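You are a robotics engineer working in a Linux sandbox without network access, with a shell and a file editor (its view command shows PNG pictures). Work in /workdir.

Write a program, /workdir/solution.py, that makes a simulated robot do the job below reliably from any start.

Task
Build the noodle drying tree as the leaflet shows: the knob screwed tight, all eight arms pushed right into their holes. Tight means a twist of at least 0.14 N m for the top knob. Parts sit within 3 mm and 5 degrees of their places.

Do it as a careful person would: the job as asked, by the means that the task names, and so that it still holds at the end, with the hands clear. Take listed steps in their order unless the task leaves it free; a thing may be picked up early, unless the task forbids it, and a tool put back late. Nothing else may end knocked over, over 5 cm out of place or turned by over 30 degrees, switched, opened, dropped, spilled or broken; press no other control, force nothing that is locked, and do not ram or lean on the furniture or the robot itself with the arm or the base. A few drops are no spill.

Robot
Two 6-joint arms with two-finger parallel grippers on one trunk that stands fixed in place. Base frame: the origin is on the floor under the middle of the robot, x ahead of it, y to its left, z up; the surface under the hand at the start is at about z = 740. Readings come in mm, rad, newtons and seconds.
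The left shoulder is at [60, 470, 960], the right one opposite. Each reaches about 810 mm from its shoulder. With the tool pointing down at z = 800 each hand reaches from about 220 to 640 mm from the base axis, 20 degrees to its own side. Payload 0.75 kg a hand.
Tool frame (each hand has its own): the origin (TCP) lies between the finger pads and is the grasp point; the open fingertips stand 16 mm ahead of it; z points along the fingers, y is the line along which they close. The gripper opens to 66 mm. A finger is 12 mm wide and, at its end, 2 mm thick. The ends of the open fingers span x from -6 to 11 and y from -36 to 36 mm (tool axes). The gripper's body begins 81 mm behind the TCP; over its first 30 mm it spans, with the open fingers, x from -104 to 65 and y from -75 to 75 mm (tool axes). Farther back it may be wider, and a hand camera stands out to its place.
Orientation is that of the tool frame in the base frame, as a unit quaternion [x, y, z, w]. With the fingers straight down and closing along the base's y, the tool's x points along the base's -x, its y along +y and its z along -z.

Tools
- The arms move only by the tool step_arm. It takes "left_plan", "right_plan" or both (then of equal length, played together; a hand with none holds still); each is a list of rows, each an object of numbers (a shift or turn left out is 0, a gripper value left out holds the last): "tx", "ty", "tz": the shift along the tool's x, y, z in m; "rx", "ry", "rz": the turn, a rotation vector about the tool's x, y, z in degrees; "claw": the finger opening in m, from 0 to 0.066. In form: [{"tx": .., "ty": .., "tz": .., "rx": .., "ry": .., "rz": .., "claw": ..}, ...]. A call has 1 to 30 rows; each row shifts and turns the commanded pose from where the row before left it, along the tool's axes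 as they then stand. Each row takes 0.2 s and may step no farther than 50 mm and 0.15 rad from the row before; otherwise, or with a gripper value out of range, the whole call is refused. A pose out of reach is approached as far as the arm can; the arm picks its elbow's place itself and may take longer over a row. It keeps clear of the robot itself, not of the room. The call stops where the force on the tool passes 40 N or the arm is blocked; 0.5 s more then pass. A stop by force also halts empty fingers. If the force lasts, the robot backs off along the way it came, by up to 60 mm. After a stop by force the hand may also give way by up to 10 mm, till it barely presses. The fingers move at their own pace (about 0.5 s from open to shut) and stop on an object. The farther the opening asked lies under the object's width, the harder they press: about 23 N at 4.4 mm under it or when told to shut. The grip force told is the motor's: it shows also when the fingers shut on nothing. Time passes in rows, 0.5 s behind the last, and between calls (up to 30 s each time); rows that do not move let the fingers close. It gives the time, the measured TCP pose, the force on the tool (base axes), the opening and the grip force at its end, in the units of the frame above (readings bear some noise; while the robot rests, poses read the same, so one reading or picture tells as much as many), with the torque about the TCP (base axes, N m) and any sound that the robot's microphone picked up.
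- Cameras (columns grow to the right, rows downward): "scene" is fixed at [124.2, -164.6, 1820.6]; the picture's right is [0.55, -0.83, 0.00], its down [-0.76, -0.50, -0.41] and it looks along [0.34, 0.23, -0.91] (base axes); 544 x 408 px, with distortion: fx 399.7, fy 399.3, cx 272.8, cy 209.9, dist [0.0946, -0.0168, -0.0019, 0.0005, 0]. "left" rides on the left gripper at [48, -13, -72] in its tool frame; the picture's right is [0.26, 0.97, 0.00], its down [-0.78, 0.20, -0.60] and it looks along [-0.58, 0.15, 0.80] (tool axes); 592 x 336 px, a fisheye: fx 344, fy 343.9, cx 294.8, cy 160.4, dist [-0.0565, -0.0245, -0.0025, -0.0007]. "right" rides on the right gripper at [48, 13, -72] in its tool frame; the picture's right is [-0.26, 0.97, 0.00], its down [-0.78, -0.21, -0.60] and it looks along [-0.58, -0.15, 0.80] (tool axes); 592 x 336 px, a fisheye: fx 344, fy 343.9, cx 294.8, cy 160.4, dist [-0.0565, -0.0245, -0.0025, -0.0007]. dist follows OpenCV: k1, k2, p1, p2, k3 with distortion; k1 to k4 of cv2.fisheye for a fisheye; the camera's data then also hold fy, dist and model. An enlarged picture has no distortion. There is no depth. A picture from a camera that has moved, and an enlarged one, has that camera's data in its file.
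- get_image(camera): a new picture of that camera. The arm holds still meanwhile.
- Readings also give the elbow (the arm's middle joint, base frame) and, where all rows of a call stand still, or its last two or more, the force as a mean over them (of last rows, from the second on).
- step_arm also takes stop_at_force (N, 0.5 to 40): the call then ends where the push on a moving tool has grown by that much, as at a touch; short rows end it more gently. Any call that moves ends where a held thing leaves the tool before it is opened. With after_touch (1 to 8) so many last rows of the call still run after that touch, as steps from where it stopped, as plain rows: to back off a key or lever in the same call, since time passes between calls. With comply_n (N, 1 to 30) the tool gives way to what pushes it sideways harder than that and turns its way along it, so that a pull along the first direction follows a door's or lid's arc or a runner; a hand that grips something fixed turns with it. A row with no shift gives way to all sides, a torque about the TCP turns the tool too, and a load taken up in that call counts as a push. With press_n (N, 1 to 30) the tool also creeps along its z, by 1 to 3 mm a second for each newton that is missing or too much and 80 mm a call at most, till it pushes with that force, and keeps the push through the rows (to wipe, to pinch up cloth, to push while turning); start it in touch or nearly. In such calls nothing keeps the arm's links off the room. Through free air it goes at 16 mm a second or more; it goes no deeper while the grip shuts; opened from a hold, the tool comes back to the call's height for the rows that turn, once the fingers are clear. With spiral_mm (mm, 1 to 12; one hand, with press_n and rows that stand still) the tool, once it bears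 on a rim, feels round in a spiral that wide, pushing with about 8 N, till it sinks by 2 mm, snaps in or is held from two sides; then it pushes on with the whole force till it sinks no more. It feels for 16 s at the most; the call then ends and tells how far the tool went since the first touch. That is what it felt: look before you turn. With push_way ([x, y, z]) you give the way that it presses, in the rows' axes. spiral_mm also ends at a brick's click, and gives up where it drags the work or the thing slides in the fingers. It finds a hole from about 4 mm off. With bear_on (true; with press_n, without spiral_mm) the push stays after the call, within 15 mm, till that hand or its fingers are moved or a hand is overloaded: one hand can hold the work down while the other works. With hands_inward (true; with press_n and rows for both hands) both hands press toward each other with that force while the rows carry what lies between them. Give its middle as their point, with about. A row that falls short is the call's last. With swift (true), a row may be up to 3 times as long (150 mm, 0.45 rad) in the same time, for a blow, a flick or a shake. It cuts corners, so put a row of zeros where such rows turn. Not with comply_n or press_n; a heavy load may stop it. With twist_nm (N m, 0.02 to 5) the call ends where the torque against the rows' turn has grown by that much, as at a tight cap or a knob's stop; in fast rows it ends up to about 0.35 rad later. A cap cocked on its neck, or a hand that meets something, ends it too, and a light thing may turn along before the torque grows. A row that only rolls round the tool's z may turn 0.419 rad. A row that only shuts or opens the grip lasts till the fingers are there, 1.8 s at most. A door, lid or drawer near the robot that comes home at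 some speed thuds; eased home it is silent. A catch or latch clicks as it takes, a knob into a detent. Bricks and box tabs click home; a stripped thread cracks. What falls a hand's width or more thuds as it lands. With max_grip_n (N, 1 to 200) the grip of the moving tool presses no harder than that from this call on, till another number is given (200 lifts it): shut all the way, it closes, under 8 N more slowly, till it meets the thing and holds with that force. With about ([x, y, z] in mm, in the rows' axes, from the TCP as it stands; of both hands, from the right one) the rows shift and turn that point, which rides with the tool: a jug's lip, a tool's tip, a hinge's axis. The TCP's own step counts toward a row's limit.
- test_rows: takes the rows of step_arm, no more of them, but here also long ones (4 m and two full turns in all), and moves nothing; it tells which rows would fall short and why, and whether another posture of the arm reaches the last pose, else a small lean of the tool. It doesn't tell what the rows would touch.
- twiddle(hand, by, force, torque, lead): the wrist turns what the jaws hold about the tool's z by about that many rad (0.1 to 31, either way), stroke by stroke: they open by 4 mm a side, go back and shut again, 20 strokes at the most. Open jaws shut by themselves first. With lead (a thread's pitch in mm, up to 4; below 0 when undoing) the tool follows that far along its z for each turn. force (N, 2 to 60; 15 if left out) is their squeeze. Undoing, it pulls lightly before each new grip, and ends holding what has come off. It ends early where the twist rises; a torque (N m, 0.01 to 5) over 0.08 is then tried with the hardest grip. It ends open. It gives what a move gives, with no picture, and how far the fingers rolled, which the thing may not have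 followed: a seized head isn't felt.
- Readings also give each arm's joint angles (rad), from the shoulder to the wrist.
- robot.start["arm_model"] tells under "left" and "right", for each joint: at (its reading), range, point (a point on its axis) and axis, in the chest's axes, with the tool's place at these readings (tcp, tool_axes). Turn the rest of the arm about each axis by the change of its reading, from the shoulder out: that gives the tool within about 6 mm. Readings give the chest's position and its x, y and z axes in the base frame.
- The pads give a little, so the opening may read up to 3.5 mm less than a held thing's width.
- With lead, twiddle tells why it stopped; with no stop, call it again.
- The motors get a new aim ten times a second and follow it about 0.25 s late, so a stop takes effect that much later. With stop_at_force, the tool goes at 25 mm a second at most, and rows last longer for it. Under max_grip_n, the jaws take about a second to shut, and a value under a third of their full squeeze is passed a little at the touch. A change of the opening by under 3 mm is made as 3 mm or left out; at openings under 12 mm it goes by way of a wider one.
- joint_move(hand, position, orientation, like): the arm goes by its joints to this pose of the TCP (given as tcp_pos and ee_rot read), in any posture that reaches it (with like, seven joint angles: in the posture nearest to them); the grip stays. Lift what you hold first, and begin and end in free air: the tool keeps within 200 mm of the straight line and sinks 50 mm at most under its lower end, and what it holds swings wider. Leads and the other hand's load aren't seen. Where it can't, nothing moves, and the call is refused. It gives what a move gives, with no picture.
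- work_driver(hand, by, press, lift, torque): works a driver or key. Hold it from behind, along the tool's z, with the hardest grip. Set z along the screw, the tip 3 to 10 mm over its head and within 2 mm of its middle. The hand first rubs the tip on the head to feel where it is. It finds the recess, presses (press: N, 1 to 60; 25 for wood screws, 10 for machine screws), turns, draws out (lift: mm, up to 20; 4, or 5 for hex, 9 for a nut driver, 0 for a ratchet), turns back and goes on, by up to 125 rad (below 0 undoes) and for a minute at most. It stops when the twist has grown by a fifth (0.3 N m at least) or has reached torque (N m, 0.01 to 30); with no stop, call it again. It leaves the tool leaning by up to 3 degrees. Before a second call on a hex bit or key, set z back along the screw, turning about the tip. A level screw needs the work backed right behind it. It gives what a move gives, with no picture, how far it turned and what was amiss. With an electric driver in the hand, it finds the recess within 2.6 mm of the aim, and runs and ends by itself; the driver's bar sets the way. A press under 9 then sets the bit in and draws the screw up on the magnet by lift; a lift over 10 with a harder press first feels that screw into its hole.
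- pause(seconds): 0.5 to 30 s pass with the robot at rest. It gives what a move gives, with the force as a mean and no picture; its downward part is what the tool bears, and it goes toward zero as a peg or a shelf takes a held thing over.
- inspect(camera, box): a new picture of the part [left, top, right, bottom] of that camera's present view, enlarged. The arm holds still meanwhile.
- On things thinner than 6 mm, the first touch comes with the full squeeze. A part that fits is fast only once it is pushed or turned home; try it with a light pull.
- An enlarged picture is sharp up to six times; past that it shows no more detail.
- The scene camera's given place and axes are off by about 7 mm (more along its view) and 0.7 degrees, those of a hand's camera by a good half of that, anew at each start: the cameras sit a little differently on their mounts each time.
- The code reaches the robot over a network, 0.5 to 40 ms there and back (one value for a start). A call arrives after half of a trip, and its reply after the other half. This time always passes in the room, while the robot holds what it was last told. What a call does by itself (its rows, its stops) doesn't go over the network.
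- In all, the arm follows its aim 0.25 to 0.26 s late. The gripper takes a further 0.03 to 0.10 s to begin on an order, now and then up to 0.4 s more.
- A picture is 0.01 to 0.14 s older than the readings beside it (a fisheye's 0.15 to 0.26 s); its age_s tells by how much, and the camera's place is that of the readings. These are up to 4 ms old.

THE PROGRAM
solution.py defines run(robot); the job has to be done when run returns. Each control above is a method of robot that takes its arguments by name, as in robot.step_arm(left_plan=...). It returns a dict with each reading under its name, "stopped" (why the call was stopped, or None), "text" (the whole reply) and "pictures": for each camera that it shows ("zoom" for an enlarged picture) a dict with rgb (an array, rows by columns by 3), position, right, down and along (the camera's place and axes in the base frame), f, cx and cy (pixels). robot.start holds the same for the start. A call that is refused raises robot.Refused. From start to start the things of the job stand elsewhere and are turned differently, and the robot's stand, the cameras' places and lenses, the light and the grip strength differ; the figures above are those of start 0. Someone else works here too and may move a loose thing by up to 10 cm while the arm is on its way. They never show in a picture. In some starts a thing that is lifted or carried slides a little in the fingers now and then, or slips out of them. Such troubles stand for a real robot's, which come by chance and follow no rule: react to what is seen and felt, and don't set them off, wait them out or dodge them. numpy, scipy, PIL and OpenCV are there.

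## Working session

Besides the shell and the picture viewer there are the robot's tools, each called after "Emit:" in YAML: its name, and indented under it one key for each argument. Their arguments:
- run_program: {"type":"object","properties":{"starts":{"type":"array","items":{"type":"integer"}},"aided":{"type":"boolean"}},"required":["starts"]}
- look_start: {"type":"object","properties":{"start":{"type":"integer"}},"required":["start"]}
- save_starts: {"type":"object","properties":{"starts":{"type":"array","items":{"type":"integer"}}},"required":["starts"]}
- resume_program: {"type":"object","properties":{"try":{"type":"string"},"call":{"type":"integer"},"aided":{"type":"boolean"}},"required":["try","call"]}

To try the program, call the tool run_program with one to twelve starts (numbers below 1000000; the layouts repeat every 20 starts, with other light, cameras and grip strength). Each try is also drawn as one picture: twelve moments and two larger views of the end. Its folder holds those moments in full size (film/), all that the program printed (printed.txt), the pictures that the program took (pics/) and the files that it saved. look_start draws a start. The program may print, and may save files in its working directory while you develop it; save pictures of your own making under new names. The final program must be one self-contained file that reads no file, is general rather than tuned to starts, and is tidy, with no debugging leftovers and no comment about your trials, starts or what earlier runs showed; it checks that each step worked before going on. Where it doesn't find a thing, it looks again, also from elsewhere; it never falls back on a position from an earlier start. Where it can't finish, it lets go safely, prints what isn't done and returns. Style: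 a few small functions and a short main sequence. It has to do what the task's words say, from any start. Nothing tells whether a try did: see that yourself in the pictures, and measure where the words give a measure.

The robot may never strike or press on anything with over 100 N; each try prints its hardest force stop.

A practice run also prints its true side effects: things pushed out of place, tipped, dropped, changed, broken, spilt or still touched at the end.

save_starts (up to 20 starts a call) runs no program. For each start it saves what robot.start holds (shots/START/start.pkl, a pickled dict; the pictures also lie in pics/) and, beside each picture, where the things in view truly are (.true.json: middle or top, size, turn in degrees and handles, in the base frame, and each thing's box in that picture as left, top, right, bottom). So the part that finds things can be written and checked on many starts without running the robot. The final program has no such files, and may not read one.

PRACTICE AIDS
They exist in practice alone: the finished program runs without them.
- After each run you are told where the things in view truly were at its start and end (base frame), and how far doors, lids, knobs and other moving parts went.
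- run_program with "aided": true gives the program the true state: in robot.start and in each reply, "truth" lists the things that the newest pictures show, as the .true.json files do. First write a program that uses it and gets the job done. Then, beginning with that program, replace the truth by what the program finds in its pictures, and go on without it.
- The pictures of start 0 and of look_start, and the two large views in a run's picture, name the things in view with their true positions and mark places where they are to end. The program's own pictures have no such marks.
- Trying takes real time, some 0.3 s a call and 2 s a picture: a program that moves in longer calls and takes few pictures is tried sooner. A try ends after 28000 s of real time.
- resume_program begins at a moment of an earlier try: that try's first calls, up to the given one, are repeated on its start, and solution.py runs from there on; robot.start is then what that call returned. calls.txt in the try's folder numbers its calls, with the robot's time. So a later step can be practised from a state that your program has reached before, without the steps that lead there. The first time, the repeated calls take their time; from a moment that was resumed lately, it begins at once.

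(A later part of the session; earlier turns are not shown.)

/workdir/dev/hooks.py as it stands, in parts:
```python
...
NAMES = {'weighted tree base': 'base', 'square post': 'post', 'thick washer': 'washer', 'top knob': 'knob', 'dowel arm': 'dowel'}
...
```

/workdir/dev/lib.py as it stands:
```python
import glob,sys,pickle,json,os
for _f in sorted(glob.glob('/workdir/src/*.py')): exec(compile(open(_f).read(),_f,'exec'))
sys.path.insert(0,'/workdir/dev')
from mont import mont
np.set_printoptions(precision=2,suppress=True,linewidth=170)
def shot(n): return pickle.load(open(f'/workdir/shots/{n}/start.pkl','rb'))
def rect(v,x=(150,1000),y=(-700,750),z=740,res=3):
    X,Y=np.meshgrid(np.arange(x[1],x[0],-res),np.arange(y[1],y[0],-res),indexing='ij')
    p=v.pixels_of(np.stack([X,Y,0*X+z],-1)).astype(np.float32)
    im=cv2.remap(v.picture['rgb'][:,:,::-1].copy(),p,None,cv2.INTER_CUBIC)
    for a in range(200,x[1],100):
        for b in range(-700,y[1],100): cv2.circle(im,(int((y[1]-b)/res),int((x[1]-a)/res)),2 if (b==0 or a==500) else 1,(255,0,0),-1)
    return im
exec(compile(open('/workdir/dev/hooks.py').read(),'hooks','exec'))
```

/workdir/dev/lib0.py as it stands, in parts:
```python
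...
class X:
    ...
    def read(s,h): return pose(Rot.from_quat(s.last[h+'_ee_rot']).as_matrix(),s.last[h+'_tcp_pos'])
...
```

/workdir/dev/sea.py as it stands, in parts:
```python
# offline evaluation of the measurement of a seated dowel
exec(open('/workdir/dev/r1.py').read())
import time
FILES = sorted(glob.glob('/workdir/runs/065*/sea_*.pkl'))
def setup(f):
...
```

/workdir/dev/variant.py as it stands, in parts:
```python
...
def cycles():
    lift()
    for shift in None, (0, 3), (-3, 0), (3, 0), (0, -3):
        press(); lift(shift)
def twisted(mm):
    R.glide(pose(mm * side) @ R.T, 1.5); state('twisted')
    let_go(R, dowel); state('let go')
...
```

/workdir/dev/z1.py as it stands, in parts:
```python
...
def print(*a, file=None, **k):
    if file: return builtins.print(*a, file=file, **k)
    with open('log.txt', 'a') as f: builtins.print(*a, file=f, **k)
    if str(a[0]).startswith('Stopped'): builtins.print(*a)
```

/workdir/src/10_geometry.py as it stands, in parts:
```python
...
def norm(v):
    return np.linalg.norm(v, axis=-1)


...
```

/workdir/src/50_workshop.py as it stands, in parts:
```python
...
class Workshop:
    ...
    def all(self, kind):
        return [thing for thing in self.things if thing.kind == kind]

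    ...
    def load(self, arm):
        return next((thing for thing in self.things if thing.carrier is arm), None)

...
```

```bash
cd /workdir; cat dev/hooks.py; cat dev/guard.py
```

```text
# ======== development hooks (never part of the final program)
import pickle, time, os, traceback
np.set_printoptions(precision=2, suppress=True, linewidth=170)
NAMES = {'weighted tree base': 'base', 'square post': 'post', 'thick washer': 'washer', 'top knob': 'knob', 'dowel arm': 'dowel'}
class Counted:
    def __init__(self, robot, n=0):
        self._r, self.n, self.start, self.Refused, self.last_truth = robot, n, robot.start, robot.Refused, robot.start.get('truth')
    def __getattr__(self, name):
        f = getattr(self._r, name)
        def g(**kw):
            self.n += 1
            r = f(**kw)
            if r.get('truth'): self.last_truth = r['truth']
            return r
        return g
SHOP = []
View.__getstate__ = lambda v: {k: x for k, x in v.__dict__.items() if k not in ('lab', 'clear')}
class _P(pickle.Pickler):
    def persistent_id(self, o):
        if isinstance(o, Counted): return 'robot'
        if isinstance(o, type) and o.__name__ in globals() and globals()[o.__name__] is o and o.__name__ in ('Workshop','Arm','Thing','View','Lens','Shape','Solid','Job','Seat'): return 'cls:' + o.__name__
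        for k, v in SHAPES.items():
            if o is v: return 'shape:' + k
        if o is FOREARM_SHAPE: return 'g:FOREARM_SHAPE'
        for k in (1,-1):
            if o is FINGERS[k]: return 'e:FINGERS[%d]'%k
        for k in PALM:
            if o is PALM[k]: return 'e:PALM[%r]'%k
class _U(pickle.Unpickler):
    def persistent_load(self, pid):
        if pid == 'robot': return self.robot
        a, b = pid.split(':')
        return SHAPES[b] if a == 'shape' else eval(b) if a=='e' else globals()[b]
def dump(obj, name):
    with open(name, 'wb') as f: _P(f).dump(obj)
def load(name, robot=None):
    with open(name, 'rb') as f:
        u = _U(f); u.robot = robot; return u.load()
def checkpoint(shop, name):
    shop.n_calls = shop.robot.n
    dump(shop, f'cp_{name}.pkl'); print(f'CHECKPOINT {name} at call {shop.robot.n} t={shop.left.readings["time_s"]:.0f} cpu={time.process_time():.0f}')
def resume(robot, run, name):
    robot = Counted(robot); shop = load(f'/workdir/runs/{run}/cp_{name}.pkl', robot); robot.n = shop.n_calls; SHOP[:] = [shop]
    return shop
def true_things(truth):
    out = []
    for t in truth:
        n = NAMES.get(t['name'], t['name']); a = np.radians(t['yaw']); c = np.array(t['centre'], float)
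        if n not in SHAPES: continue
        if n == 'dowel': c[2] = 762.5; out.append(Thing(n, pose(c, yawed(a) @ turn([0, np.pi / 2, 0]))))
        elif n == 'post':
            out.append(Thing(n, pose(c, yawed(a + np.pi / 2) @ turn([0, np.pi / 2, 0]))))
            out.append(Thing('parts board', pose(c + yawed(a + np.pi / 2) @ [-3, -115, -21], yawed(a + np.pi / 2))))
        else:
            if n == 'washer': c[2] = t['foot_top_z'][0] + 4.5
            out.append(Thing(n, pose(c, yawed(a))))
    D = np.array([t.at for t in out if t.kind == 'dowel'])
    if len(D) > 1:
        d = D[D[:, 1].argmax()] - D[D[:, 1].argmin()]
        out.append(Thing('dowel board', pose([*D.mean(0)[:2], 744], yawed(bearing(d) - np.pi / 2))))
    return out
def show_truth(shop, *kinds, look=True):
    T = shop.robot.get_image(camera='scene').get('truth', []) if look else shop.robot.last_truth or []
    for t in T:
        if NAMES.get(t['name'], t['name']) in kinds: print('   TRUTH', t['name'], t['centre'], 'yaw', t['yaw'], 'tilt', t['tilt'], t['foot_top_z'])
def draw(view, things, scale=1, color=(0, 255, 0)):
    im = cv2.resize(view.picture['rgb'][:, :, ::-1].copy(), None, fx=scale, fy=scale, interpolation=cv2.INTER_CUBIC)
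    items = [(t.shape, inv(view.T) @ t.T) if isinstance(t, Thing) else t for t in things]
    for s, M in items:
        for u in (view.outline(s, M, [i for i in items if i[0] is not s or i[1] is not M], 6.0 / scale)[1] + 0.5) * scale - 0.5:
            cv2.circle(im, tuple((u * 16).round().astype(int)), 10, color, -1, cv2.LINE_AA, 4)
    return im
def dbg(shop, views, things, tag=''):
    os.makedirs('dbg', exist_ok=True)
    for k, v in enumerate(views): cv2.imwrite(f'dbg/{shop.robot.n:04d}_{k}{tag}.jpg', draw(v, things), [1, 90])
def ps(T): return f'{T[:3,3]} z{T[:3,2]} yaw {np.degrees(bearing(T[:3,0])):.1f}'
def gs(g): return f'{g[:3]} {np.degrees(g[3:])}'
_run = run
def run(robot):
    try: _run(robot)
    except Exception:
        if SHOP: checkpoint(SHOP[0], 'crash')
        raise
```

```bash
cd /workdir; for s in 21 24 27 32 35 36 37 38 39 43; do echo "== $s"; grep -h "height \|seated dowel\|push home" runs/065_start$s/log.txt | grep -v "fit " | sed -e 's/off \[[^]]*\]//' -e 's/hub \[.*ALL/ALL/' -e 's/hub \[.*$//' | awk '{printf "%s\n", $0}' | cut -c1-150 | tail -22 | head -14; done 2>&1 | head -170
```

```text
== 21
[1162 t2060 c109]   height 5.2  tilt [-0.08  0.08] TRUE h 4.8 dz -1.0 
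[1165 t2063 c110]   height -0.3  tilt [-0.21 -0.5 ] TRUE h -0.2 dz -1.0 
[1180 t2091 c111] seated dowel True [3.2  0.83 0.42] TRUE h -0.7 dz -3.0 ALL d-173:-0.4 d-84:-0.5 d6:0.5 d96:0.4 r-36:1.0 r56:-0.7
[1230 t2174 c114]   height 15.7  tilt [ 0.09 -0.03] TRUE h 16.2 dz -1.0 
[1233 t2177 c114]   height 12.3  tilt [ 0.09 -0.03] TRUE h 12.9 dz 0.0 
[1236 t2180 c114]   height 5.2  tilt [ 0.07 -0.12] TRUE h 5.7 dz 0.0 
[1239 t2183 c115]   height -1.0  tilt [0.22 0.  ] TRUE h -1.6 dz -1.0 
[1256 t2214 c116] seated dowel True [3.01 1.63 0.2 ] TRUE h -0.2 dz -3.0 ALL d-173:-0.4 d-84:-0.5 d6:0.5 d96:0.4 r-125:-0.2 r-38:1.4 r54:-0.4
[1314 t2316 c119]   height 16.7  tilt [ 0.18 -0.11] TRUE h 18.2 dz -2.0 
[1317 t2320 c120]   height 16.6  tilt [ 0.27 -0.06] TRUE h 17.9 dz -1.0 
[1320 t2322 c120]   height 12.8  tilt [ 0.32 -0.1 ] TRUE h 13.4 dz 3.0 
[1323 t2326 c120]   height 5.6  tilt [ 0.34 -0.07] TRUE h 6.2 dz 2.0 
[1326 t2329 c120]   height -1.2  tilt [ 0.37 -0.11] TRUE h 0.4 dz 1.0 
[1344 t2363 c123] seated dowel True [3.62 1.53 0.67] TRUE h 0.1 dz -3.0 ALL d-173:-0.4 d-84:-0.5 d7:-0.4 d96:0.5 r-127:0.8 r-36:1.0 r55:-0.2 r146:0.1
== 24
[1192 t2087 c105]   height 8.4  tilt [-0.15 -0.56] TRUE h 7.9 dz 1.0 
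[1195 t2090 c105]   height 1.4  tilt [-0.06 -0.32] TRUE h 1.6 dz 0.0 
[1198 t2093 c105]   height -0.5  tilt [0.06 0.11] TRUE h -0.7 dz -1.0 
[1215 t2121 c107] seated dowel True [3.11 1.18 0.58] TRUE h 0.3 dz -3.0 ALL d-155:-0.6 d-65:-0.6 d25:-0.6 d115:-0.6 r-111:0.3 r-22:-0.3 r69:0.6
[1265 t2202 c109]   height 15.3  tilt [ 0.07 -0.16] TRUE h 16.2 dz 1.0 
[1268 t2205 c109]   height 13.2  tilt [ 0.2  -0.24] TRUE h 13.6 dz 1.0 
[1271 t2208 c110]   height 6.1  tilt [ 0.24 -0.2 ] TRUE h 7.0 dz 1.0 
[1274 t2212 c110]   height -0.4  tilt [ 0.3  -0.22] TRUE h 1.0 dz 1.0 
[1291 t2244 c112] seated dowel False [ 3.83 -0.57  2.33] TRUE h 1.9 dz -3.0 ALL d-155:-0.6 d-65:-0.1 d24:0.3 d114:0.3 r-112:-0.3 r-22:-0.3 r69:0.3 r15
[1291 t2244 c112] push home from 2.3
[1316 t2286 c113]   height 2.4  tilt [ 0.15 -0.37] TRUE h 1.6 dz -2.0 
[1319 t2291 c113]   height 1.0  tilt [ 0.58 -0.74] TRUE h -0.7 dz 0.0 
[1322 t2294 c113]   height 0.7  tilt [ 0.8  -0.93] TRUE h 0.3 dz 1.0 
[1340 t2326 c115] seated dowel True [ 3.68 -0.3   1.37] TRUE h 0.6 dz -3.0 ALL d-156:-0.1 d-66:-0.1 d24:-1.0 d114:-0.1 r-109:0.5 r-21:0.3 r70:0.9 r159
== 27
[1140 t1997 c103]   height 12.1  tilt [0.29 0.39] TRUE h 12.1 dz -1.0 
[1143 t2001 c103]   height 4.3  tilt [0.52 0.53] TRUE h 4.3 dz -1.0 
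[1146 t2004 c103]   height 0.1  tilt [0.64 1.71] TRUE h -0.7 dz 0.0 
[1162 t2034 c105] seated dowel True [3.51 2.01 0.34] TRUE h 0.0 dz -3.0 ALL d-124:-0.7 d-37:0.2 d56:0.1 d145:-0.2 r-77:0.0 r10:1.4
[1216 t2123 c109]   height 15.9  tilt [ 0.3  -0.03] TRUE h 16.7 dz 0.0 
[1219 t2126 c109]   height 12.1  tilt [ 0.29 -0.09] TRUE h 12.7 dz 0.0 
[1222 t2129 c109]   height 5.9  tilt [ 0.28 -0.1 ] TRUE h 5.7 dz 1.0 
[1225 t2132 c109]   height 0.0  tilt [ 0.3  -0.19] TRUE h 0.6 dz 1.0 
[1244 t2171 c112] seated dowel True [ 3.51 -1.16  1.41] TRUE h -0.4 dz -3.0 ALL d-125:-0.2 d-37:0.2 d56:0.1 d145:-0.2 r-76:0.5 r11:0.6 r101:-0.4
[1296 t2256 c115]   height 14.8  tilt [ 0.27 -0.04] TRUE h 14.1 dz 0.0 
[1299 t2259 c115]   height 7.3  tilt [ 0.27 -0.08] TRUE h 6.8 dz 0.0 
[1302 t2262 c115]   height 2.0  tilt [ 0.46 -0.11] TRUE h 0.8 dz 1.0 
[1305 t2266 c115]   height 0.2  tilt [ 0.71 -0.07] TRUE h -0.4 dz 1.0 
[1322 t2295 c117] seated dowel True [3.   1.1  0.55] TRUE h 0.6 dz -3.0 ALL d-124:0.1 d-37:0.2 d56:0.1 d146:-0.7 r-169:0.6 r-80:0.4 r8:0.9 r99:0.0
== 32
[1433 t2506 c122] seated dowel True [ 2.96 -0.43  1.05] TRUE h -0.5 dz -3.0 ALL d-164:0.3 d-74:-0.7 d15:1.0 d106:0.0 r-120:2.2 r-27:2.5 r61:-0.5 r151:
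[1441 t2517 c124] seated dowel False [3.43 3.11 2.97] TRUE h 2.5 dz -4.0 ALL d-164:0.3 d-74:-0.7 d15:1.0 d106:0.0 r-120:2.2 r-27:2.5 r61:-0.5 r151:0.4
[1441 t2517 c124] push home from 3.0
[1466 t2558 c125]   height 2.9  tilt [0.29 0.14] TRUE h 2.5 dz -4.0 
[1469 t2564 c125]   height -0.5  tilt [0.22 0.09] TRUE h -1.0 dz 1.0 
[1486 t2596 c127] seated dowel True [2.73 0.63 0.08] TRUE h -0.1 dz -3.0 ALL d-164:0.0 d-74:-0.7 d15:1.0 d106:0.0 r-120:2.2 r-28:-0.1 r61:-0.5 r151:0.
[1494 t2608 c128] seated dowel True [ 3.32 -0.69  0.62] TRUE h 0.0 dz -3.0 ALL d-164:0.0 d-74:-0.7 d15:1.0 d106:0.0 r-120:2.2 r-28:-0.1 r61:-0.5 r151:
[1502 t2619 c129] seated dowel True [ 2.99 -1.02  0.9 ] TRUE h 0.0 dz -3.0 ALL d-164:0.0 d-74:-0.7 d15:1.0 d106:0.0 r-120:2.2 r-28:-0.1 r61:-0.5 r151:
[1514 t2643 c131] seated dowel True [3.9  0.95 0.94] TRUE h -0.7 dz -3.0 ALL d-164:0.0 d-74:-0.7 d15:1.0 d106:0.0 r-120:2.2 r-28:-0.1 r61:-0.5 r151:0.
[1525 t2666 c133] seated dowel False [ 3.23 -0.85  2.04] TRUE h 1.0 dz -3.0 ALL d-164:0.0 d-74:-0.7 d15:1.0 d106:0.0 r-120:2.2 r-28:-0.1 r61:-0.5 r151
[1525 t2666 c133] push home from 2.0
[1552 t2712 c134]   height 1.6  tilt [0.15 0.59] TRUE h 1.2 dz -3.0 
[1555 t2715 c134]   height 0.3  tilt [0.08 0.52] TRUE h -0.7 dz 0.0 
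[1572 t2746 c135] seated dowel True [2.73 0.52 0.49] TRUE h -0.4 dz -3.0 ALL d-164:0.0 d-74:-0.7 d17:-0.4 d106:0.0 r-120:2.2 r-28:-0.6 r61:0.4 r152:-0
== 35
[1081 t1906 c101]   height 12.6  tilt [-0.11  0.01] TRUE h 12.0 dz 0.0 
[1084 t1910 c101]   height 7.2  tilt [0.07 0.65] TRUE h 8.1 dz 0.0 
[1087 t1913 c101]   height -0.4  tilt [-0.02 -0.  ] TRUE h -1.0 dz 0.0 
[1102 t1939 c103] seated dowel True [3.53 0.69 0.61] TRUE h 0.0 dz -3.0 ALL d-126:-0.4 d-36:-0.4 d54:-0.4 d144:-0.4 r-81:0.0 r8:-0.1
[1185 t2078 c107]   height 15.7  tilt [0.25 0.17] TRUE h 14.5 dz 0.0 
[1188 t2081 c107]   height 10.7  tilt [0.35 0.34] TRUE h 10.1 dz 0.0 
[1191 t2084 c107]   height 2.9  tilt [0.37 0.3 ] TRUE h 1.9 dz -1.0 
[1194 t2088 c107]   height 0.5  tilt [ 0.71 -0.04] TRUE h -0.1 dz -1.0 
[1211 t2120 c109] seated dowel True [3.6  0.23 0.67] TRUE h 0.9 dz -3.0 ALL d-127:-0.6 d-36:-1.2 d54:-0.4 d143:0.2 r-81:-1.1 r8:-0.1 r98:0.9
[1264 t2210 c111]   height 14.8  tilt [0.09 0.15] TRUE h 14.9 dz 2.0 
[1267 t2213 c112]   height 8.1  tilt [0.19 0.19] TRUE h 8.8 dz 0.0 
[1270 t2217 c112]   height 1.4  tilt [0.27 0.15] TRUE h 1.7 dz 1.0 
[1273 t2220 c112]   height -1.2  tilt [0.46 0.13] TRUE h -1.2 dz 0.0 
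[1291 t2253 c114] seated dowel True [ 2.91 -0.82  0.47] TRUE h -0.1 dz -3.0 ALL d-127:0.2 d55:-0.2 d144:0.4 r-172:-0.1 r-80:0.2 r8:0.9 r99:0.0
== 36
[1156 t2060 c104]   height 13.3  tilt [0.05 0.09] TRUE h 12.9 dz 0.0 
[1159 t2064 c105]   height 6.4  tilt [0.17 0.2 ] TRUE h 5.8 dz 0.0 
[1162 t2067 c105]   height -0.0  tilt [0.16 0.25] TRUE h -1.2 dz 0.0 
[1177 t2093 c106] seated dowel True [3.61 0.77 0.71] TRUE h -0.3 dz -3.0 ALL d-126:-0.4 d-36:-0.4 d54:-0.4 d144:1.0 r-82:-0.3 r7:0.6
[1254 t2226 c110]   height 15.3  tilt [0.16 0.37] TRUE h 14.7 dz 0.0 
[1257 t2230 c110]   height 10.0  tilt [0.16 0.46] TRUE h 8.6 dz -1.0 
[1260 t2233 c110]   height 2.9  tilt [0.19 0.46] TRUE h 1.6 dz -1.0 
[1263 t2236 c111]   height 0.7  tilt [0.51 0.24] TRUE h -0.4 dz -2.0 
[1280 t2267 c112] seated dowel True [3.25 0.3  0.73] TRUE h -0.5 dz -3.0 ALL d-126:-1.2 d-36:-0.4 d53:0.2 d143:0.8 r-84:0.5 r6:0.5 r96:-0.5
[1334 t2360 c115]   height 15.5  tilt [0.21 0.4 ] TRUE h 15.6 dz 2.0 
[1337 t2363 c115]   height 11.7  tilt [0.42 0.43] TRUE h 12.4 dz 2.0 
[1340 t2366 c115]   height 4.6  tilt [0.5  0.38] TRUE h 5.4 dz 1.0 
[1343 t2370 c115]   height -1.2  tilt [0.75 0.43] TRUE h -0.7 dz 0.0 
[1362 t2404 c117] seated dowel True [ 3.55 -1.39  1.2 ] TRUE h 0.4 dz -3.0 ALL d-127:0.2 d-36:-0.4 d54:-0.4 d143:1.6 r-174:0.4 r-83:0.6 r8:0.7 r96:-0.
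== 37
[1214 t2127 c110]   height 11.6  tilt [ 0.11 -0.2 ] TRUE h 11.5 dz 1.0 
[1217 t2130 c110]   height 4.9  tilt [ 0.09 -0.18] TRUE h 4.5 dz 1.0 
[1220 t2134 c110]   height -0.4  tilt [-0.32 -0.68] TRUE h -0.5 dz 0.0 
[1238 t2168 c112] seated dowel True [ 3.24 -0.68  0.39] TRUE h -0.5 dz -3.0 ALL d-177:1.1 d-85:1.3 d4:1.2 d94:0.2 r-41:-1.2 r48:-0.5
[1289 t2251 c114]   height 14.9  tilt [ 0.17 -0.04] TRUE h 15.1 dz 0.0 
[1292 t2254 c114]   height 7.4  tilt [ 0.12 -0.02] TRUE h 8.1 dz 0.0 
[1295 t2258 c115]   height 1.6  tilt [0.44 0.02] TRUE h 2.4 dz 0.0 
[1298 t2260 c115]   height -1.7  tilt [0.72 0.4 ] TRUE h -0.4 dz 0.0 
[1316 t2291 c116] seated dowel True [ 2.64 -0.26  0.25] TRUE h -0.4 dz -3.0 ALL d-177:1.1 d-85:1.3 d4:1.2 d94:0.2 r-131:-0.4 r-42:0.1 r47:-0.6
[1374 t2390 c120]   height 15.2  tilt [ 0.38 -0.08] TRUE h 17.8 dz 0.0 
[1377 t2393 c120]   height 11.0  tilt [ 0.31 -0.07] TRUE h 12.9 dz 1.0 
[1380 t2396 c120]   height 4.5  tilt [ 0.3  -0.11] TRUE h 6.6 dz 0.0 
[1383 t2400 c120]   height -1.3  tilt [ 0.4  -0.21] TRUE h 1.0 dz 1.0 
[1401 t2434 c123] seated dowel True [ 4.64 -1.3   0.68] TRUE h 0.9 dz -3.0 ALL d-177:1.2 d-85:1.3 d4:2.2 d95:0.3 r-129:-0.9 r-40:-0.3 r50:0.3 r138:0.9
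== 38
[1250 t2171 c120]   height 19.9  tilt [ 1.23 -1.07] TRUE h 18.4 dz 3.0 
[1258 t2183 c120]   height 16.5  tilt [ 0.17 -0.4 ] TRUE h 14.3 dz 0.0 
[1261 t2186 c120]   height 13.4  tilt [ 0.17 -0.41] TRUE h 11.4 dz 1.0 
[1264 t2190 c121]   height 6.5  tilt [ 0.21 -0.39] TRUE h 4.1 dz 1.0 
[1267 t2193 c121]   height 2.0  tilt [ 0.37 -0.48] TRUE h -0.7 dz 1.0 
[1270 t2196 c121]   height 2.1  tilt [ 0.83 -0.71] TRUE h 0.0 dz 1.0 
[1273 t2199 c121]   height 1.9  tilt [ 1.04 -0.95] TRUE h 0.0 dz 2.0 
[1276 t2202 c121]   height 1.6  tilt [ 1.29 -1.08] TRUE h 0.0 dz 2.0 
[1294 t2234 c123] seated dowel True [ 3.59 -1.74  0.3 ] TRUE h 0.2 dz -3.0 ALL d-121:-0.4 d-31:-0.4 d60:-0.0 d148:0.2 r-75:-0.3 r14:-0.5 r103:0.2
[1348 t2324 c125]   height 15.2  tilt [-0.09 -0.68] TRUE h 15.3 dz -1.0 
[1351 t2327 c126]   height 11.2  tilt [-0.08 -0.74] TRUE h 10.9 dz 0.0 
[1354 t2330 c126]   height 4.2  tilt [ 0.15 -0.67] TRUE h 3.6 dz 0.0 
[1357 t2333 c126]   height 0.0  tilt [ 0.34 -0.62] TRUE h -0.5 dz 0.0 
[1374 t2364 c128] seated dowel True [2.47 0.88 0.25] TRUE h 0.5 dz -3.0 ALL d-122:-0.7 d-32:-0.7 d58:0.2 d147:-0.2 r-166:0.5 r-76:-0.7 r13:-1.0 r103:0
== 39
[1114 t1986 c100]   height 9.3  tilt [0.16 0.42] TRUE h 9.4 dz -1.0 
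[1117 t1990 c100]   height 1.2  tilt [ 0.3  -0.07] TRUE h 0.9 dz 0.0 
[1120 t1993 c100]   height -0.2  tilt [-0.05  0.7 ] TRUE h -0.1 dz -1.0 
[1135 t2020 c102] seated dowel True [3.04 0.65 0.46] TRUE h -0.1 dz -3.0 ALL d-112:0.1 d-24:-0.1 d67:-0.5 d158:-0.8 r-66:-0.1 r23:-0.5
[1190 t2109 c105]   height 16.4  tilt [ 0.37 -0.06] TRUE h 17.0 dz -1.0 
[1193 t2113 c105]   height 13.4  tilt [ 0.38 -0.15] TRUE h 14.3 dz 1.0 
[1196 t2116 c105]   height 7.1  tilt [ 0.43 -0.22] TRUE h 8.0 dz 2.0 
[1199 t2119 c105]   height 0.2  tilt [ 0.41 -0.24] TRUE h 1.3 dz 1.0 
[1216 t2154 c108] seated dowel True [4.42 0.14 0.67] TRUE h 2.2 dz -3.0 ALL d-111:0.6 d-24:-0.1 d68:-0.8 d158:-0.3 r-65:-0.1 r24:0.3 r114:2.2
[1271 t2249 c111]   height 15.3  tilt [ 0.39 -0.53] TRUE h 14.8 dz 0.0 
[1274 t2252 c111]   height 12.0  tilt [ 0.44 -0.74] TRUE h 11.2 dz -1.0 
[1277 t2255 c111]   height 6.3  tilt [ 0.38 -0.78] TRUE h 5.3 dz -1.0 
[1280 t2259 c111]   height 0.4  tilt [ 0.36 -0.79] TRUE h -0.5 dz -1.0 
[1298 t2292 c113] seated dowel True [3.31 1.14 1.06] TRUE h -0.1 dz -3.0 ALL d-112:-0.3 d-23:-0.5 d68:-0.3 d158:0.1 r-156:-0.1 r-67:0.9 r22:0.1 r113:1
== 43
[1129 t1993 c106]   height 10.1  tilt [0.1 0. ] TRUE h 9.6 dz 1.0 
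[1132 t1996 c107]   height 2.1  tilt [ 0.15 -0.01] TRUE h 2.1 dz 0.0 
[1135 t1999 c107]   height -0.3  tilt [-0.3   0.81] TRUE h -0.7 dz 0.0 
[1151 t2027 c108] seated dowel True [ 3.61 -1.13  0.84] TRUE h 0.2 dz -3.0 ALL d-102:-0.2 d-13:0.0 d78:-0.2 d169:-0.4 r-58:0.2 r34:0.1
[1233 t2170 c113]   height 14.4  tilt [0.14 0.1 ] TRUE h 12.9 dz 0.0 
[1236 t2174 c114]   height 7.0  tilt [0.15 0.13] TRUE h 4.8 dz -1.0 
[1239 t2177 c114]   height 0.1  tilt [0.59 0.12] TRUE h -0.5 dz -1.0 
[1257 t2212 c115] seated dowel True [ 3.3  -0.87  0.77] TRUE h -0.2 dz -3.0 ALL d-102:-0.2 d-13:0.0 d77:0.0 d168:-0.2 r-57:0.4 r34:0.1 r123:-0.2
[1312 t2311 c118]   height 17.4  tilt [0.52 0.23] TRUE h 16.5 dz 1.0 
[1315 t2315 c118]   height 15.0  tilt [0.51 0.17] TRUE h 13.1 dz 2.0 
[1318 t2318 c119]   height 11.0  tilt [0.53 0.13] TRUE h 9.5 dz 2.0 
[1321 t2321 c119]   height 4.7  tilt [ 0.59 -0.06] TRUE h 3.1 dz 2.0 
[1324 t2324 c119]   height 0.4  tilt [1.03 0.13] TRUE h -0.5 dz 2.0 
[1342 t2358 c121] seated dowel True [ 3.26 -1.85  0.98] TRUE h -0.7 dz -3.0 ALL d-101:-0.4 d-12:0.8 d79:-0.4 d169:-0.4 r-148:-0.7 r-58:0.2 r33:0.4 r12
```

```bash
cd /workdir; cat > /tmp/yw.py <<'E'
exec(open('/workdir/dev/r1.py').read())
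for d in sorted(glob.glob('/workdir/runs/065*')):
    fs = sorted(glob.glob(d + '/sea_*.pkl'), key=lambda f: int(f.split('_')[-1][:-4]))
    out = []
    for f in fs:
        shop, views, dowel, truth = load(f)
        g = {NAMES.get(t['name'], t['name']): t for t in truth}
        if not all(k in g for k in ('base', 'post', 'red hub', 'dark hub')): out.append('?'); continue
        w = lambda a: int((a + 45) % 90 - 45)
        b = g['base']['yaw']
        s = f"{w(g['post']['yaw'] - b)},{w(g['dark hub']['yaw'] - b)},{w(g['red hub']['yaw'] - b)}"
        if not out or not out[-1].endswith(s): out.append(f"{len(out) and ''}{fs.index(f) + 1}:{s}")
    print(d[-2:], ' '.join(out))
E
python3 /tmp/yw.py; cat dev/t8.py dev/variant.py; cat dev/variants.py
```

```text
21 01:-1,-2,-2 ? ? ? ? ? ? ? ? ? ? ? ? ? 15:0,-2,1 ?
24 01:-1,-2,-2 ? ? ? ? ? ? ? ? ? ? ? ? 14:0,0,0 ? ? ?
27 01:0,-1,0 2:-1,-2,-1 ? ? ? ? ? ? ? ? ? ? 13:0,0,-1 ? 15:0,0,-1 ?
32 01:-1,-1,-1 ? ? ? ? ? ? ? ? ? ? ? ? ? ? ? ? ? ? ? ? ? ? ? ? ? ? ?
33 01:0,1,0 ? ? ? ? ? ? ? ? ? ? ? ? ? ?
34 01:0,-2,-2 ? ? ? ? ? ? ? ? ? ? ?
35 01:-1,-2,-2 ? ? ? ? ? ? ? ? ? ? ? ? ? ? 16:-1,-2,-3
36 01:-1,-1,-1 ? ? ? ? ? ? ? ? ? ? ? ? ? 15:-1,-1,-2 ?
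37 01:0,1,1 2:1,1,1 ? ? ? ? ? ? ? ? ? ? ? ? ? 16:0,0,2 ?
38 01:1,0,0 ? ? ? ? ? ? ? ? ? ? ? ? ? ? 16:-1,-1,-1
39 01:-1,-3,-3 ? ? ? ? ? ? ? ? ? ? ? ? ? ? ?
43 01:0,0,-1 ? ? ? ? ? ? ? ? ? ? ? ? ? ? 16:-2,-1,-3

def restore_leads(shop, run, upto):
    L = []
    with open(f'/workdir/runs/{run}/leads.pkl', 'rb') as fh:
        try:
            while True: L.append(pickle.load(fh))
        except EOFError: pass
    for arm in shop.left, shop.right:
        mine = [l for l in L if l['side'] == arm.side and l['n'] <= upto]
        k = max(i for i, l in enumerate(mine) if l['names'][-1] == 'travel')
        arm.extra_lead = np.zeros((2, 6))
        for l in mine[k:]:
            path = l['path']; moving = np.abs(path - l['q0']).max(0) > LEAST_MOVE
            ways = moving * np.sign(path[-1] - (path[-2] if len(path) > 1 else l['q0']))
            arm.extra_lead += l['learn'] * np.array([ways < 0, ways > 0]) * np.clip(path[-1] - l['q'], -0.01, 0.01)
        arm.command = mine[-1]['command']
def run(robot):
    shop = resume(robot, '065_start34', 'c1355'); AIDED[0] = True
    shop.left.readings.update({k: v for k, v in robot.start.items() if k.startswith(('left_', 'right_', 'time'))})
    shop.robot.n = 1401
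    restore_leads(shop, '065_start34', 1401)
    seats = dowel_seats(shop, 'red hub')
    dowel = min(shop.all('dowel'), key=lambda d: norm(d.at - shop.right.T[:3, 3]))
    seat = min(seats, key=lambda s: norm(s.T[:3, 3] - dowel.at)); seat.take_spin_of(dowel)
    env = dict(globals(), shop=shop, seats=seats, dowel=dowel, seat=seat, L=shop.left, R=shop.right)
    exec(open('/workdir/dev/variant.py').read(), env)
k = 0
while True:
    try: os.mkdir(f'/tmp/var/{k}'); break
    except FileExistsError: k += 1
print('VARIANT', k)
T0 = L.T
out = seat.T[:3, 2]; side = np.cross(UP, out)
class Flap(Exception): pass
def state(tag):
    T = shop.robot._r.get_image(camera='scene').get('truth', []); g = {t['name']: t for t in T}; hub = g['red hub']
    ds = sorted((round(bearing(d) / DEG), round(float(norm(d[:2]) - 82), 1), int(d[2])) for t in T if t['name'] == 'dowel arm' and t['centre'][2] > 915 for d in [np.array(t['centre']) - hub['centre']])
    print(f'  {tag:8s} L {gap_to(T0, L.T)[:3]} h {[d[1] for d in ds]} dz {[d[2] for d in ds]} hub {hub["centre"][:2]} y{hub["yaw"]} t{hub["tilt"]}', *(f'{n[:5]} y{g[n]["yaw"]}' for n in ('dark hub', 'top knob', 'square post') if n in g))
    if len(ds) < 4 or np.mean([d[1] for d in ds]) > 3: raise Flap
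def lift(shift=None):
    L.swing(L.q)
    if shift is not None: L.glide(pose([*shift, -1.5]) @ L.T, 1)
    L.glide(lifted(L.T, 12), 3); time.sleep(1.5); state('lifted')
def press(n=5):
    T = lifted(T0, -0.5)
    L.settle(lifted(T, 2), 2)
    _play(L, [{}] * 8, press_n=n, push_way=(-L.T[2, :3]).tolist(), bear_on=True); state('pressed')
def cycles():
    lift()
    for shift in None, (0, 3), (-3, 0), (3, 0), (0, -3):
        press(); lift(shift)
def twisted(mm):
    R.glide(pose(mm * side) @ R.T, 1.5); state('twisted')
    let_go(R, dowel); state('let go')
L.press_at = T0
try: exec(open('/workdir/dev/variants.py').read().split('#---')[k])
except Flap: print('FLAP')
let_go(R, dowel)
hub = shop['red hub']
shop.watch(R, [hub.at], 0, 8, 230, shop.things)
window = Lens(R.picture).window(apply(inv(R.T @ R.camera), around(hub.at - 15 * UP, 62)))
def snap(tag):
    r = shop.robot._r.inspect(camera='right', box=window); p = r['pictures']['zoom']
    cv2.imwrite(f'z_{len(os.listdir(".")):03d}_{tag}.png', p['rgb'][:, :, ::-1]); print(tag, p.get('age_s'), p['f'], p['position'])
R.call('pause', seconds=1); snap('pressed'); snap('pressed')
L.swing(L.q); snap('swung')
path = L.straight(L.q, lifted(L.T, 25), 3); start = L.q
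ways = (np.abs(np.array(path) - start).max(0) > LEAST_MOVE) * np.sign(path[0] - start)
L.play(L.rows_to(L.aim(start, ways)) + L.rows_to(L.aim(path[1], ways)))
for i in range(36): snap('free'); time.sleep(0.01)
state('end')
```

```bash
cd /workdir/runs/089_start34; ls z_*.png | head -50 | tr '\n' ' '; python3 - <<'E'
import cv2, glob, numpy as np
fs = sorted(glob.glob('z_*.png')); I = np.array([cv2.imread(f).astype(np.float32) for f in fs])
I = I / I.mean((1,2,3), keepdims=True) * I.mean()
B = np.array([cv2.GaussianBlur(i, (0,0), 1.2) for i in I])
sd = B[3:].std(0).mean(-1)
a = cv2.rotate(I[0].astype(np.uint8), cv2.ROTATE_180); b = cv2.rotate(np.clip(sd * 30, 0, 255).astype(np.uint8), cv2.ROTATE_180)
cv2.imwrite('/tmp/a.png', cv2.resize(np.hstack([a, cv2.cvtColor(b, cv2.COLOR_GRAY2BGR)]), None, fx=1.3, fy=1.3))
E
```

```text
z_007_pressed.png z_008_pressed.png z_009_swung.png z_010_free.png z_011_free.png z_012_free.png z_013_free.png z_014_free.png z_015_free.png z_016_free.png z_017_free.png z_018_free.png z_019_free.png z_020_free.png z_021_free.png z_022_free.png z_023_free.png z_024_free.png z_025_free.png z_026_free.png z_027_free.png z_028_free.png z_029_free.png z_030_free.png z_031_free.png z_032_free.png z_033_free.png z_034_free.png z_035_free.png z_036_free.png z_037_free.png z_038_free.png z_039_free.png z_040_free.png z_041_free.png z_042_free.png z_043_free.png z_044_free.png z_045_free.png 
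```

View /tmp/a.png

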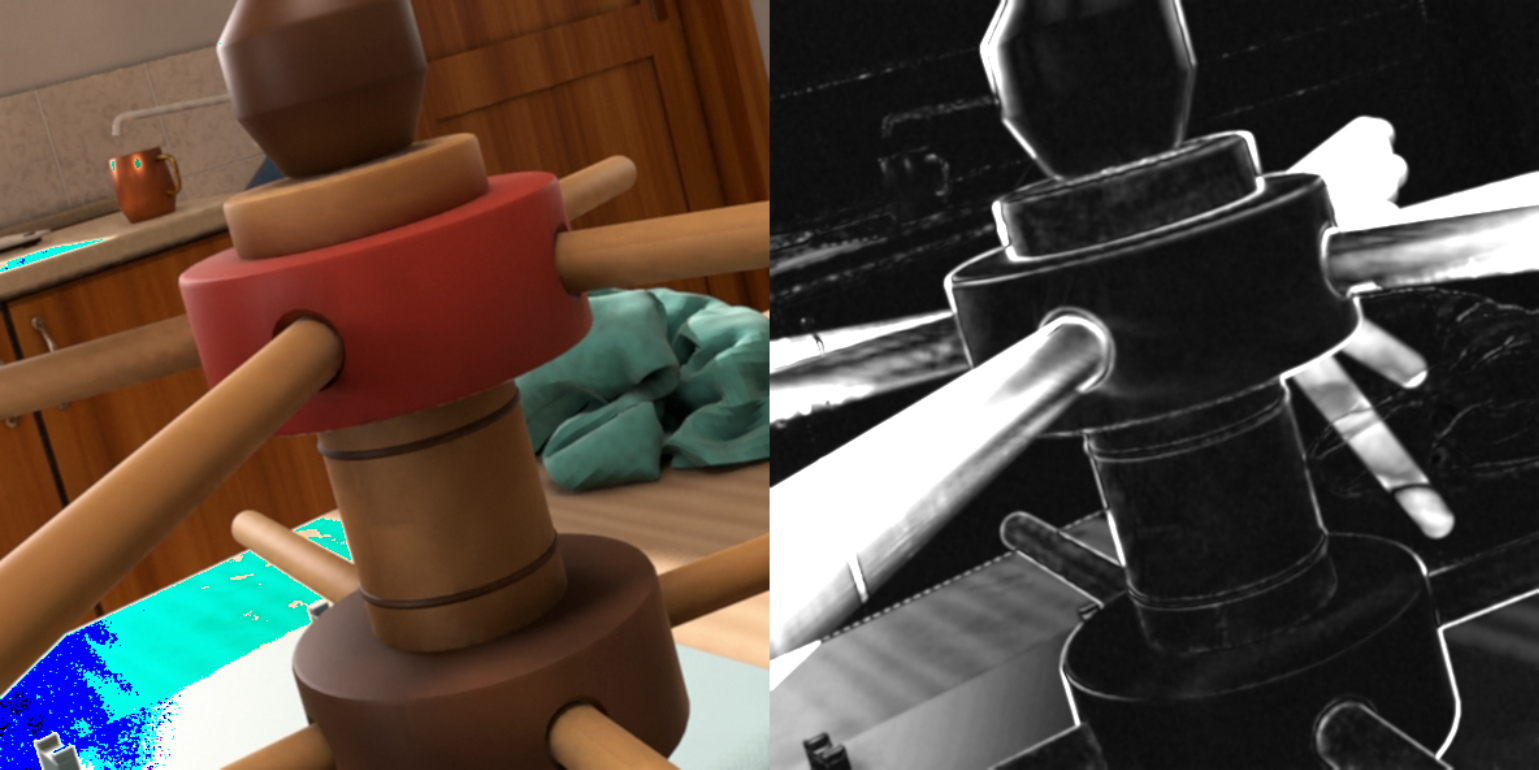

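```bash
cd /workdir/runs/089_start34; python3 - <<'E'
import cv2, glob, numpy as np
np.set_printoptions(precision=2, suppress=True, linewidth=220)
fs = sorted(glob.glob('z_*.png')); I = np.array([cv2.rotate(cv2.imread(f), cv2.ROTATE_180).astype(np.float32) for f in fs])
I = np.array([cv2.GaussianBlur(cv2.cvtColor(i/255, cv2.COLOR_BGR2Lab), (0,0), 1) for i in I])
def edge(a, b, n, R=7):
    a, b, n = np.array(a)/1.3, np.array(b)/1.3, np.array(n, float); n /= np.linalg.norm(n)
    s = np.arange(-R, R + .01, .25); P = a + (b - a) * np.linspace(0, 1, 15)[:, None]
    M = np.float32(P[:, None] + s[:, None] * n); out = []
    for i in I:
        pr = cv2.remap(i, M, None, cv2.INTER_CUBIC).mean(0); g = np.linalg.norm(pr[4:] - pr[:-4], axis=1); w = np.maximum(g - .5 * g.max(), 0)
        out.append((w * s[2:-2]).sum() / w.sum())
    out = np.array(out); return (out - out[0]) * 230 / 1128.7
E = dict(knobL=edge((224, 80), (236, 108), (1, -.3)), knobR=edge((420, 20), (426, 55), (1, -.15)), washR=edge((481, 150), (486, 180), (1, -.2)), washTop=edge((430, 137), (460, 134), (0, 1)),
 hubL=edge((184, 310), (196, 380), (1, -.2)), hubR=edge((560, 190), (566, 220), (1, -.2)), hubTopR=edge((505, 173), (540, 172), (0, 1), 4), hubTopL=edge((192, 264), (216, 254), (.3, 1), 4), hubBot=edge((540, 364), (570, 350), (.4, 1), 4),
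 slR=edge((524, 420), (534, 460), (1, -.2)), darkL=edge((298, 690), (304, 715), (1, -.2), 4),
 dowR=edge((720, 222), (750, 218), (0, 1), 22), dowL=edge((20, 366), (50, 360), (0, 1), 22), dkR=edge((720, 549), (750, 541), (0, 1), 8))
print(' '.join(f'{k:>7s}' for k in E))
for k in range(len(fs)): print(' '.join(f'{E[n][k]:7.2f}' for n in E))
E
```

```text
  knobL   knobR   washR washTop    hubL    hubR hubTopR hubTopL  hubBot     slR   darkL    dowR    dowL     dkR
   0.00    0.00    0.00    0.00    0.00    0.00    0.00    0.00    0.00    0.00    0.00    0.00    0.00    0.00
   0.00   -0.00    0.01    0.00   -0.00    0.00    0.00    0.00    0.00    0.00    0.00    0.00    0.00    0.00
   0.08    0.10    0.12    0.03    0.06    0.11    0.02    0.03    0.04    0.08    0.07    0.03    0.01    0.08
  -0.26   -0.49   -0.12    0.11   -0.01   -0.19    0.06    0.12   -0.26   -0.10   -0.01   -0.77   -0.17    0.01
  -0.26   -0.44   -0.08    0.06   -0.05   -0.21    0.00    0.04   -0.23   -0.13   -0.02   -0.58   -0.27    0.01
  -0.20   -0.39   -0.02    0.08   -0.08    0.08    0.11    0.08   -0.24   -0.13   -0.02   -1.87   -2.61    0.01
  -0.21   -0.41    0.03    0.07   -0.02    0.13    0.08   -0.07   -0.17   -0.13   -0.02   -0.31   -1.66    0.00
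  -0.30   -0.55    0.03    0.07   -0.12   -0.24    0.09    0.08   -0.33   -0.15   -0.02   -1.77   -0.42   -0.01
  -0.19   -0.41   -0.06   -0.13   -0.20   -0.48   -0.16    0.17   -0.54   -0.14   -0.01   -1.89   -0.14    0.01
  -0.17   -0.37    0.15    0.07   -0.04   -0.17    0.09    0.09   -0.18   -0.04    0.07   -1.59   -1.66    0.05
  -0.21   -0.41    0.18    0.05   -0.07   -0.28    0.11    0.07   -0.29   -0.14   -0.01   -1.40   -1.52    0.02
  -0.22   -0.42    0.20    0.06   -0.13   -0.28    0.11    0.09   -0.23   -0.14   -0.01   -1.83   -1.35    0.03
  -0.22   -0.42    0.21    0.06   -0.09   -0.27    0.11    0.08   -0.22   -0.14   -0.02    3.06   -1.58    0.02
  -0.20   -0.41    0.08    0.05   -0.10   -0.12    0.11    0.08   -0.26   -0.16   -0.02   -0.62    0.14    0.02
  -0.21   -0.42    0.14    0.10   -0.02   -0.18    0.15    0.01   -0.21   -0.10    0.00   -0.38   -0.66    0.03
  -0.28   -0.50   -0.09   -0.06   -0.20   -0.48   -0.02    0.18   -0.57   -0.18    0.01   -1.49    0.27    0.05
  -0.45   -0.67   -0.18    0.08   -0.23   -0.54    0.14    0.04   -0.41   -0.38   -0.17   -0.36    0.20   -0.11
  -0.18   -0.36    0.33    0.06   -0.05   -0.11    0.11    0.10   -0.14   -0.10    0.02   -1.94   -2.11    0.05
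  -0.09   -0.25    0.44    0.07   -0.10   -0.21    0.12    0.08   -0.22   -0.13    0.02    3.12   -1.14    0.03
  -0.70   -0.76    0.06   -0.10   -0.36   -0.56   -0.05    0.13   -0.39   -0.39   -0.13   -1.15    0.49   -0.02
  -0.70   -0.76    0.06   -0.10   -0.36   -0.57   -0.05    0.13   -0.39   -0.38   -0.13   -1.15    0.50   -0.03
   0.06   -0.08    1.02    0.03    0.14    0.37    0.13    0.12   -0.11    0.03    0.12   -0.86   -0.96    0.07
  -0.09   -0.27    0.90   -0.02    0.01    0.12    0.00    0.12   -0.17   -0.13   -0.01   -0.00    0.50    0.04
  -0.28   -0.48    0.74    0.05    0.03   -0.08    0.11    0.13   -0.15   -0.08    0.03   -0.92   -0.60    0.04
  -0.26   -0.43    0.75   -0.05   -0.02   -0.03   -0.04    0.04   -0.16   -0.11    0.01   -2.00   -2.03    0.05
  -0.16   -0.34    0.77    0.05    0.00   -0.11    0.09    0.07   -0.13   -0.12   -0.00   -0.22   -0.10    0.04
  -0.27   -0.45    0.71    0.03    0.02   -0.12    0.12    0.09   -0.25   -0.11    0.01   -1.79   -2.12    0.06
  -0.20   -0.40    0.76    0.03   -0.02   -0.01    0.12    0.07   -0.08   -0.10    0.01    0.22    0.01    0.06
  -0.20   -0.40    0.76    0.04    0.01   -0.14    0.12    0.17   -0.19   -0.10    0.01   -0.86   -2.27    0.07
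  -0.17   -0.34    0.82    0.03    0.07    0.02    0.13   -0.05   -0.02   -0.09    0.01    0.40   -1.50    0.07
  -0.11   -0.29    0.69    0.09   -0.01   -0.11    0.24    0.08   -0.02   -0.16   -0.02   -0.18   -0.97    0.05
  -0.24   -0.44    0.63    0.06   -0.00    0.22    0.11    0.12   -0.10   -0.08    0.02    0.06   -0.87    0.08
  -0.16   -0.36    0.71    0.04    0.03   -0.04    0.11    0.14   -0.12   -0.10    0.01   -0.26    0.22    0.07
  -0.16   -0.33    0.66   -0.03   -0.01   -0.13    0.01    0.09   -0.10   -0.11    0.01   -1.83   -1.94    0.08
  -0.15   -0.33    0.70    0.08    0.03    0.09    0.14    0.09   -0.10   -0.10    0.01    0.08    0.04    0.08
  -0.16   -0.35    0.67    0.06    0.02    0.04    0.14    0.12   -0.06   -0.09    0.02   -0.05   -1.70    0.09
  -0.17   -0.35    0.68   -0.08    0.03    0.23   -0.01   -0.04   -0.03   -0.09    0.02    0.45   -1.23    0.08
  -0.20   -0.36    0.52   -0.06   -0.08   -0.01    0.02    0.16   -0.23   -0.16   -0.00   -1.58   -0.35    0.08
  -0.20   -0.37    0.49    0.05   -0.04    0.14    0.07    0.21   -0.30   -0.08    0.02    6.55   -1.62    0.10
```

```bash
cd /workdir; cat > dev/variants.py <<'E'
twisted(6.5); cycles()
#---
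twisted(11); cycles()
#---
twisted(-15); cycles()
#---
twisted(8); cycles()
#---
twisted(-17); cycles()
#---
twisted(3); cycles()
E
rm -rf /tmp/var; mkdir /tmp/var; head -c 300 /tmp/res.py; tail -5 solution.py
```

```text
def run(robot):
    try: _run(robot)
    except Exception:
        if SHOP: checkpoint(SHOP[0], 'crash')
        raise
```

Emit:
resume_program:
  try: "065_start34"
  call: 1412
  aided: true

```text
start 34: the program ran to its end; ended at 2449 s after 47 calls; force stops 0; side effects: none; picture: runs/090_start34/film.png
truly, at the start (base frame, mm): weighted tree base middle [507.0, 22.0, 756.0], turned -16.0 degrees; square post middle [481.0, 436.0, 765.0], turned -91.0 degrees; long sleeve middle [496.0, 314.0, 798.0], turned -80.0 degrees; dark hub middle [332.0, 354.0, 758.0], turned 69.0 degrees; short sleeve middle [753.0, 333.0, 760.0], turned -6.0 degrees; red hub middle [357.0, 205.0, 760.0], turned 73.0 degrees; thick washer middle [512.0, 381.0, 752.0], turned -81.0 degrees; dowel arm middle [542.0, -134.0, 762.0], turned -8.0 degrees; dowel arm middle [537.0, -168.0, 762.0], turned -8.0 degrees; dowel arm middle [531.0, -203.0, 762.0], turned -8.0 degrees; dowel arm middle [526.0, -237.0, 762.0], turned -8.0 degrees; dowel arm middle [521.0, -272.0, 762.0], turned -8.0 degrees; dowel arm middle [516.0, -307.0, 762.0], turned -8.0 degrees; dowel arm middle [511.0, -341.0, 762.0], turned -8.0 degrees; dowel arm middle [506.0, -376.0, 762.0], turned -8.0 degrees; top knob middle [508.0, 202.0, 762.0], turned -142.0 degrees
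truly, at the end (base frame, mm): weighted tree base middle [390.0, 66.0, 756.0], turned -12.0 degrees; long sleeve middle [390.0, 65.0, 822.0], turned 164.0 degrees; dark hub middle [390.0, 66.0, 884.0], turned -101.0 degrees; short sleeve middle [390.0, 66.0, 916.0], turned -123.0 degrees; red hub middle [390.0, 65.0, 948.0], turned 171.0 degrees; thick washer middle [389.0, 65.0, 965.0], turned -174.0 degrees; dowel arm middle [470.0, 49.0, 881.0], turned 168.0 degrees; dowel arm middle [406.0, 146.0, 881.0], turned 79.0 degrees; dowel arm middle [374.0, -16.0, 881.0], turned 79.0 degrees; dowel arm middle [310.0, 82.0, 881.0], turned -12.0 degrees; dowel arm middle [458.0, 113.0, 945.0], turned 35.0 degrees; dowel arm middle [439.0, -1.0, 945.0], turned 126.0 degrees; dowel arm middle [339.0, 131.0, 945.0], turned -51.0 degrees; dowel arm middle [324.0, 16.0, 945.0], turned 37.0 degrees; top knob middle [390.0, 65.0, 984.0], turned -167.0 degrees; dowel board middle [524.0, -253.0, 751.0], turned -99.0 degrees
```

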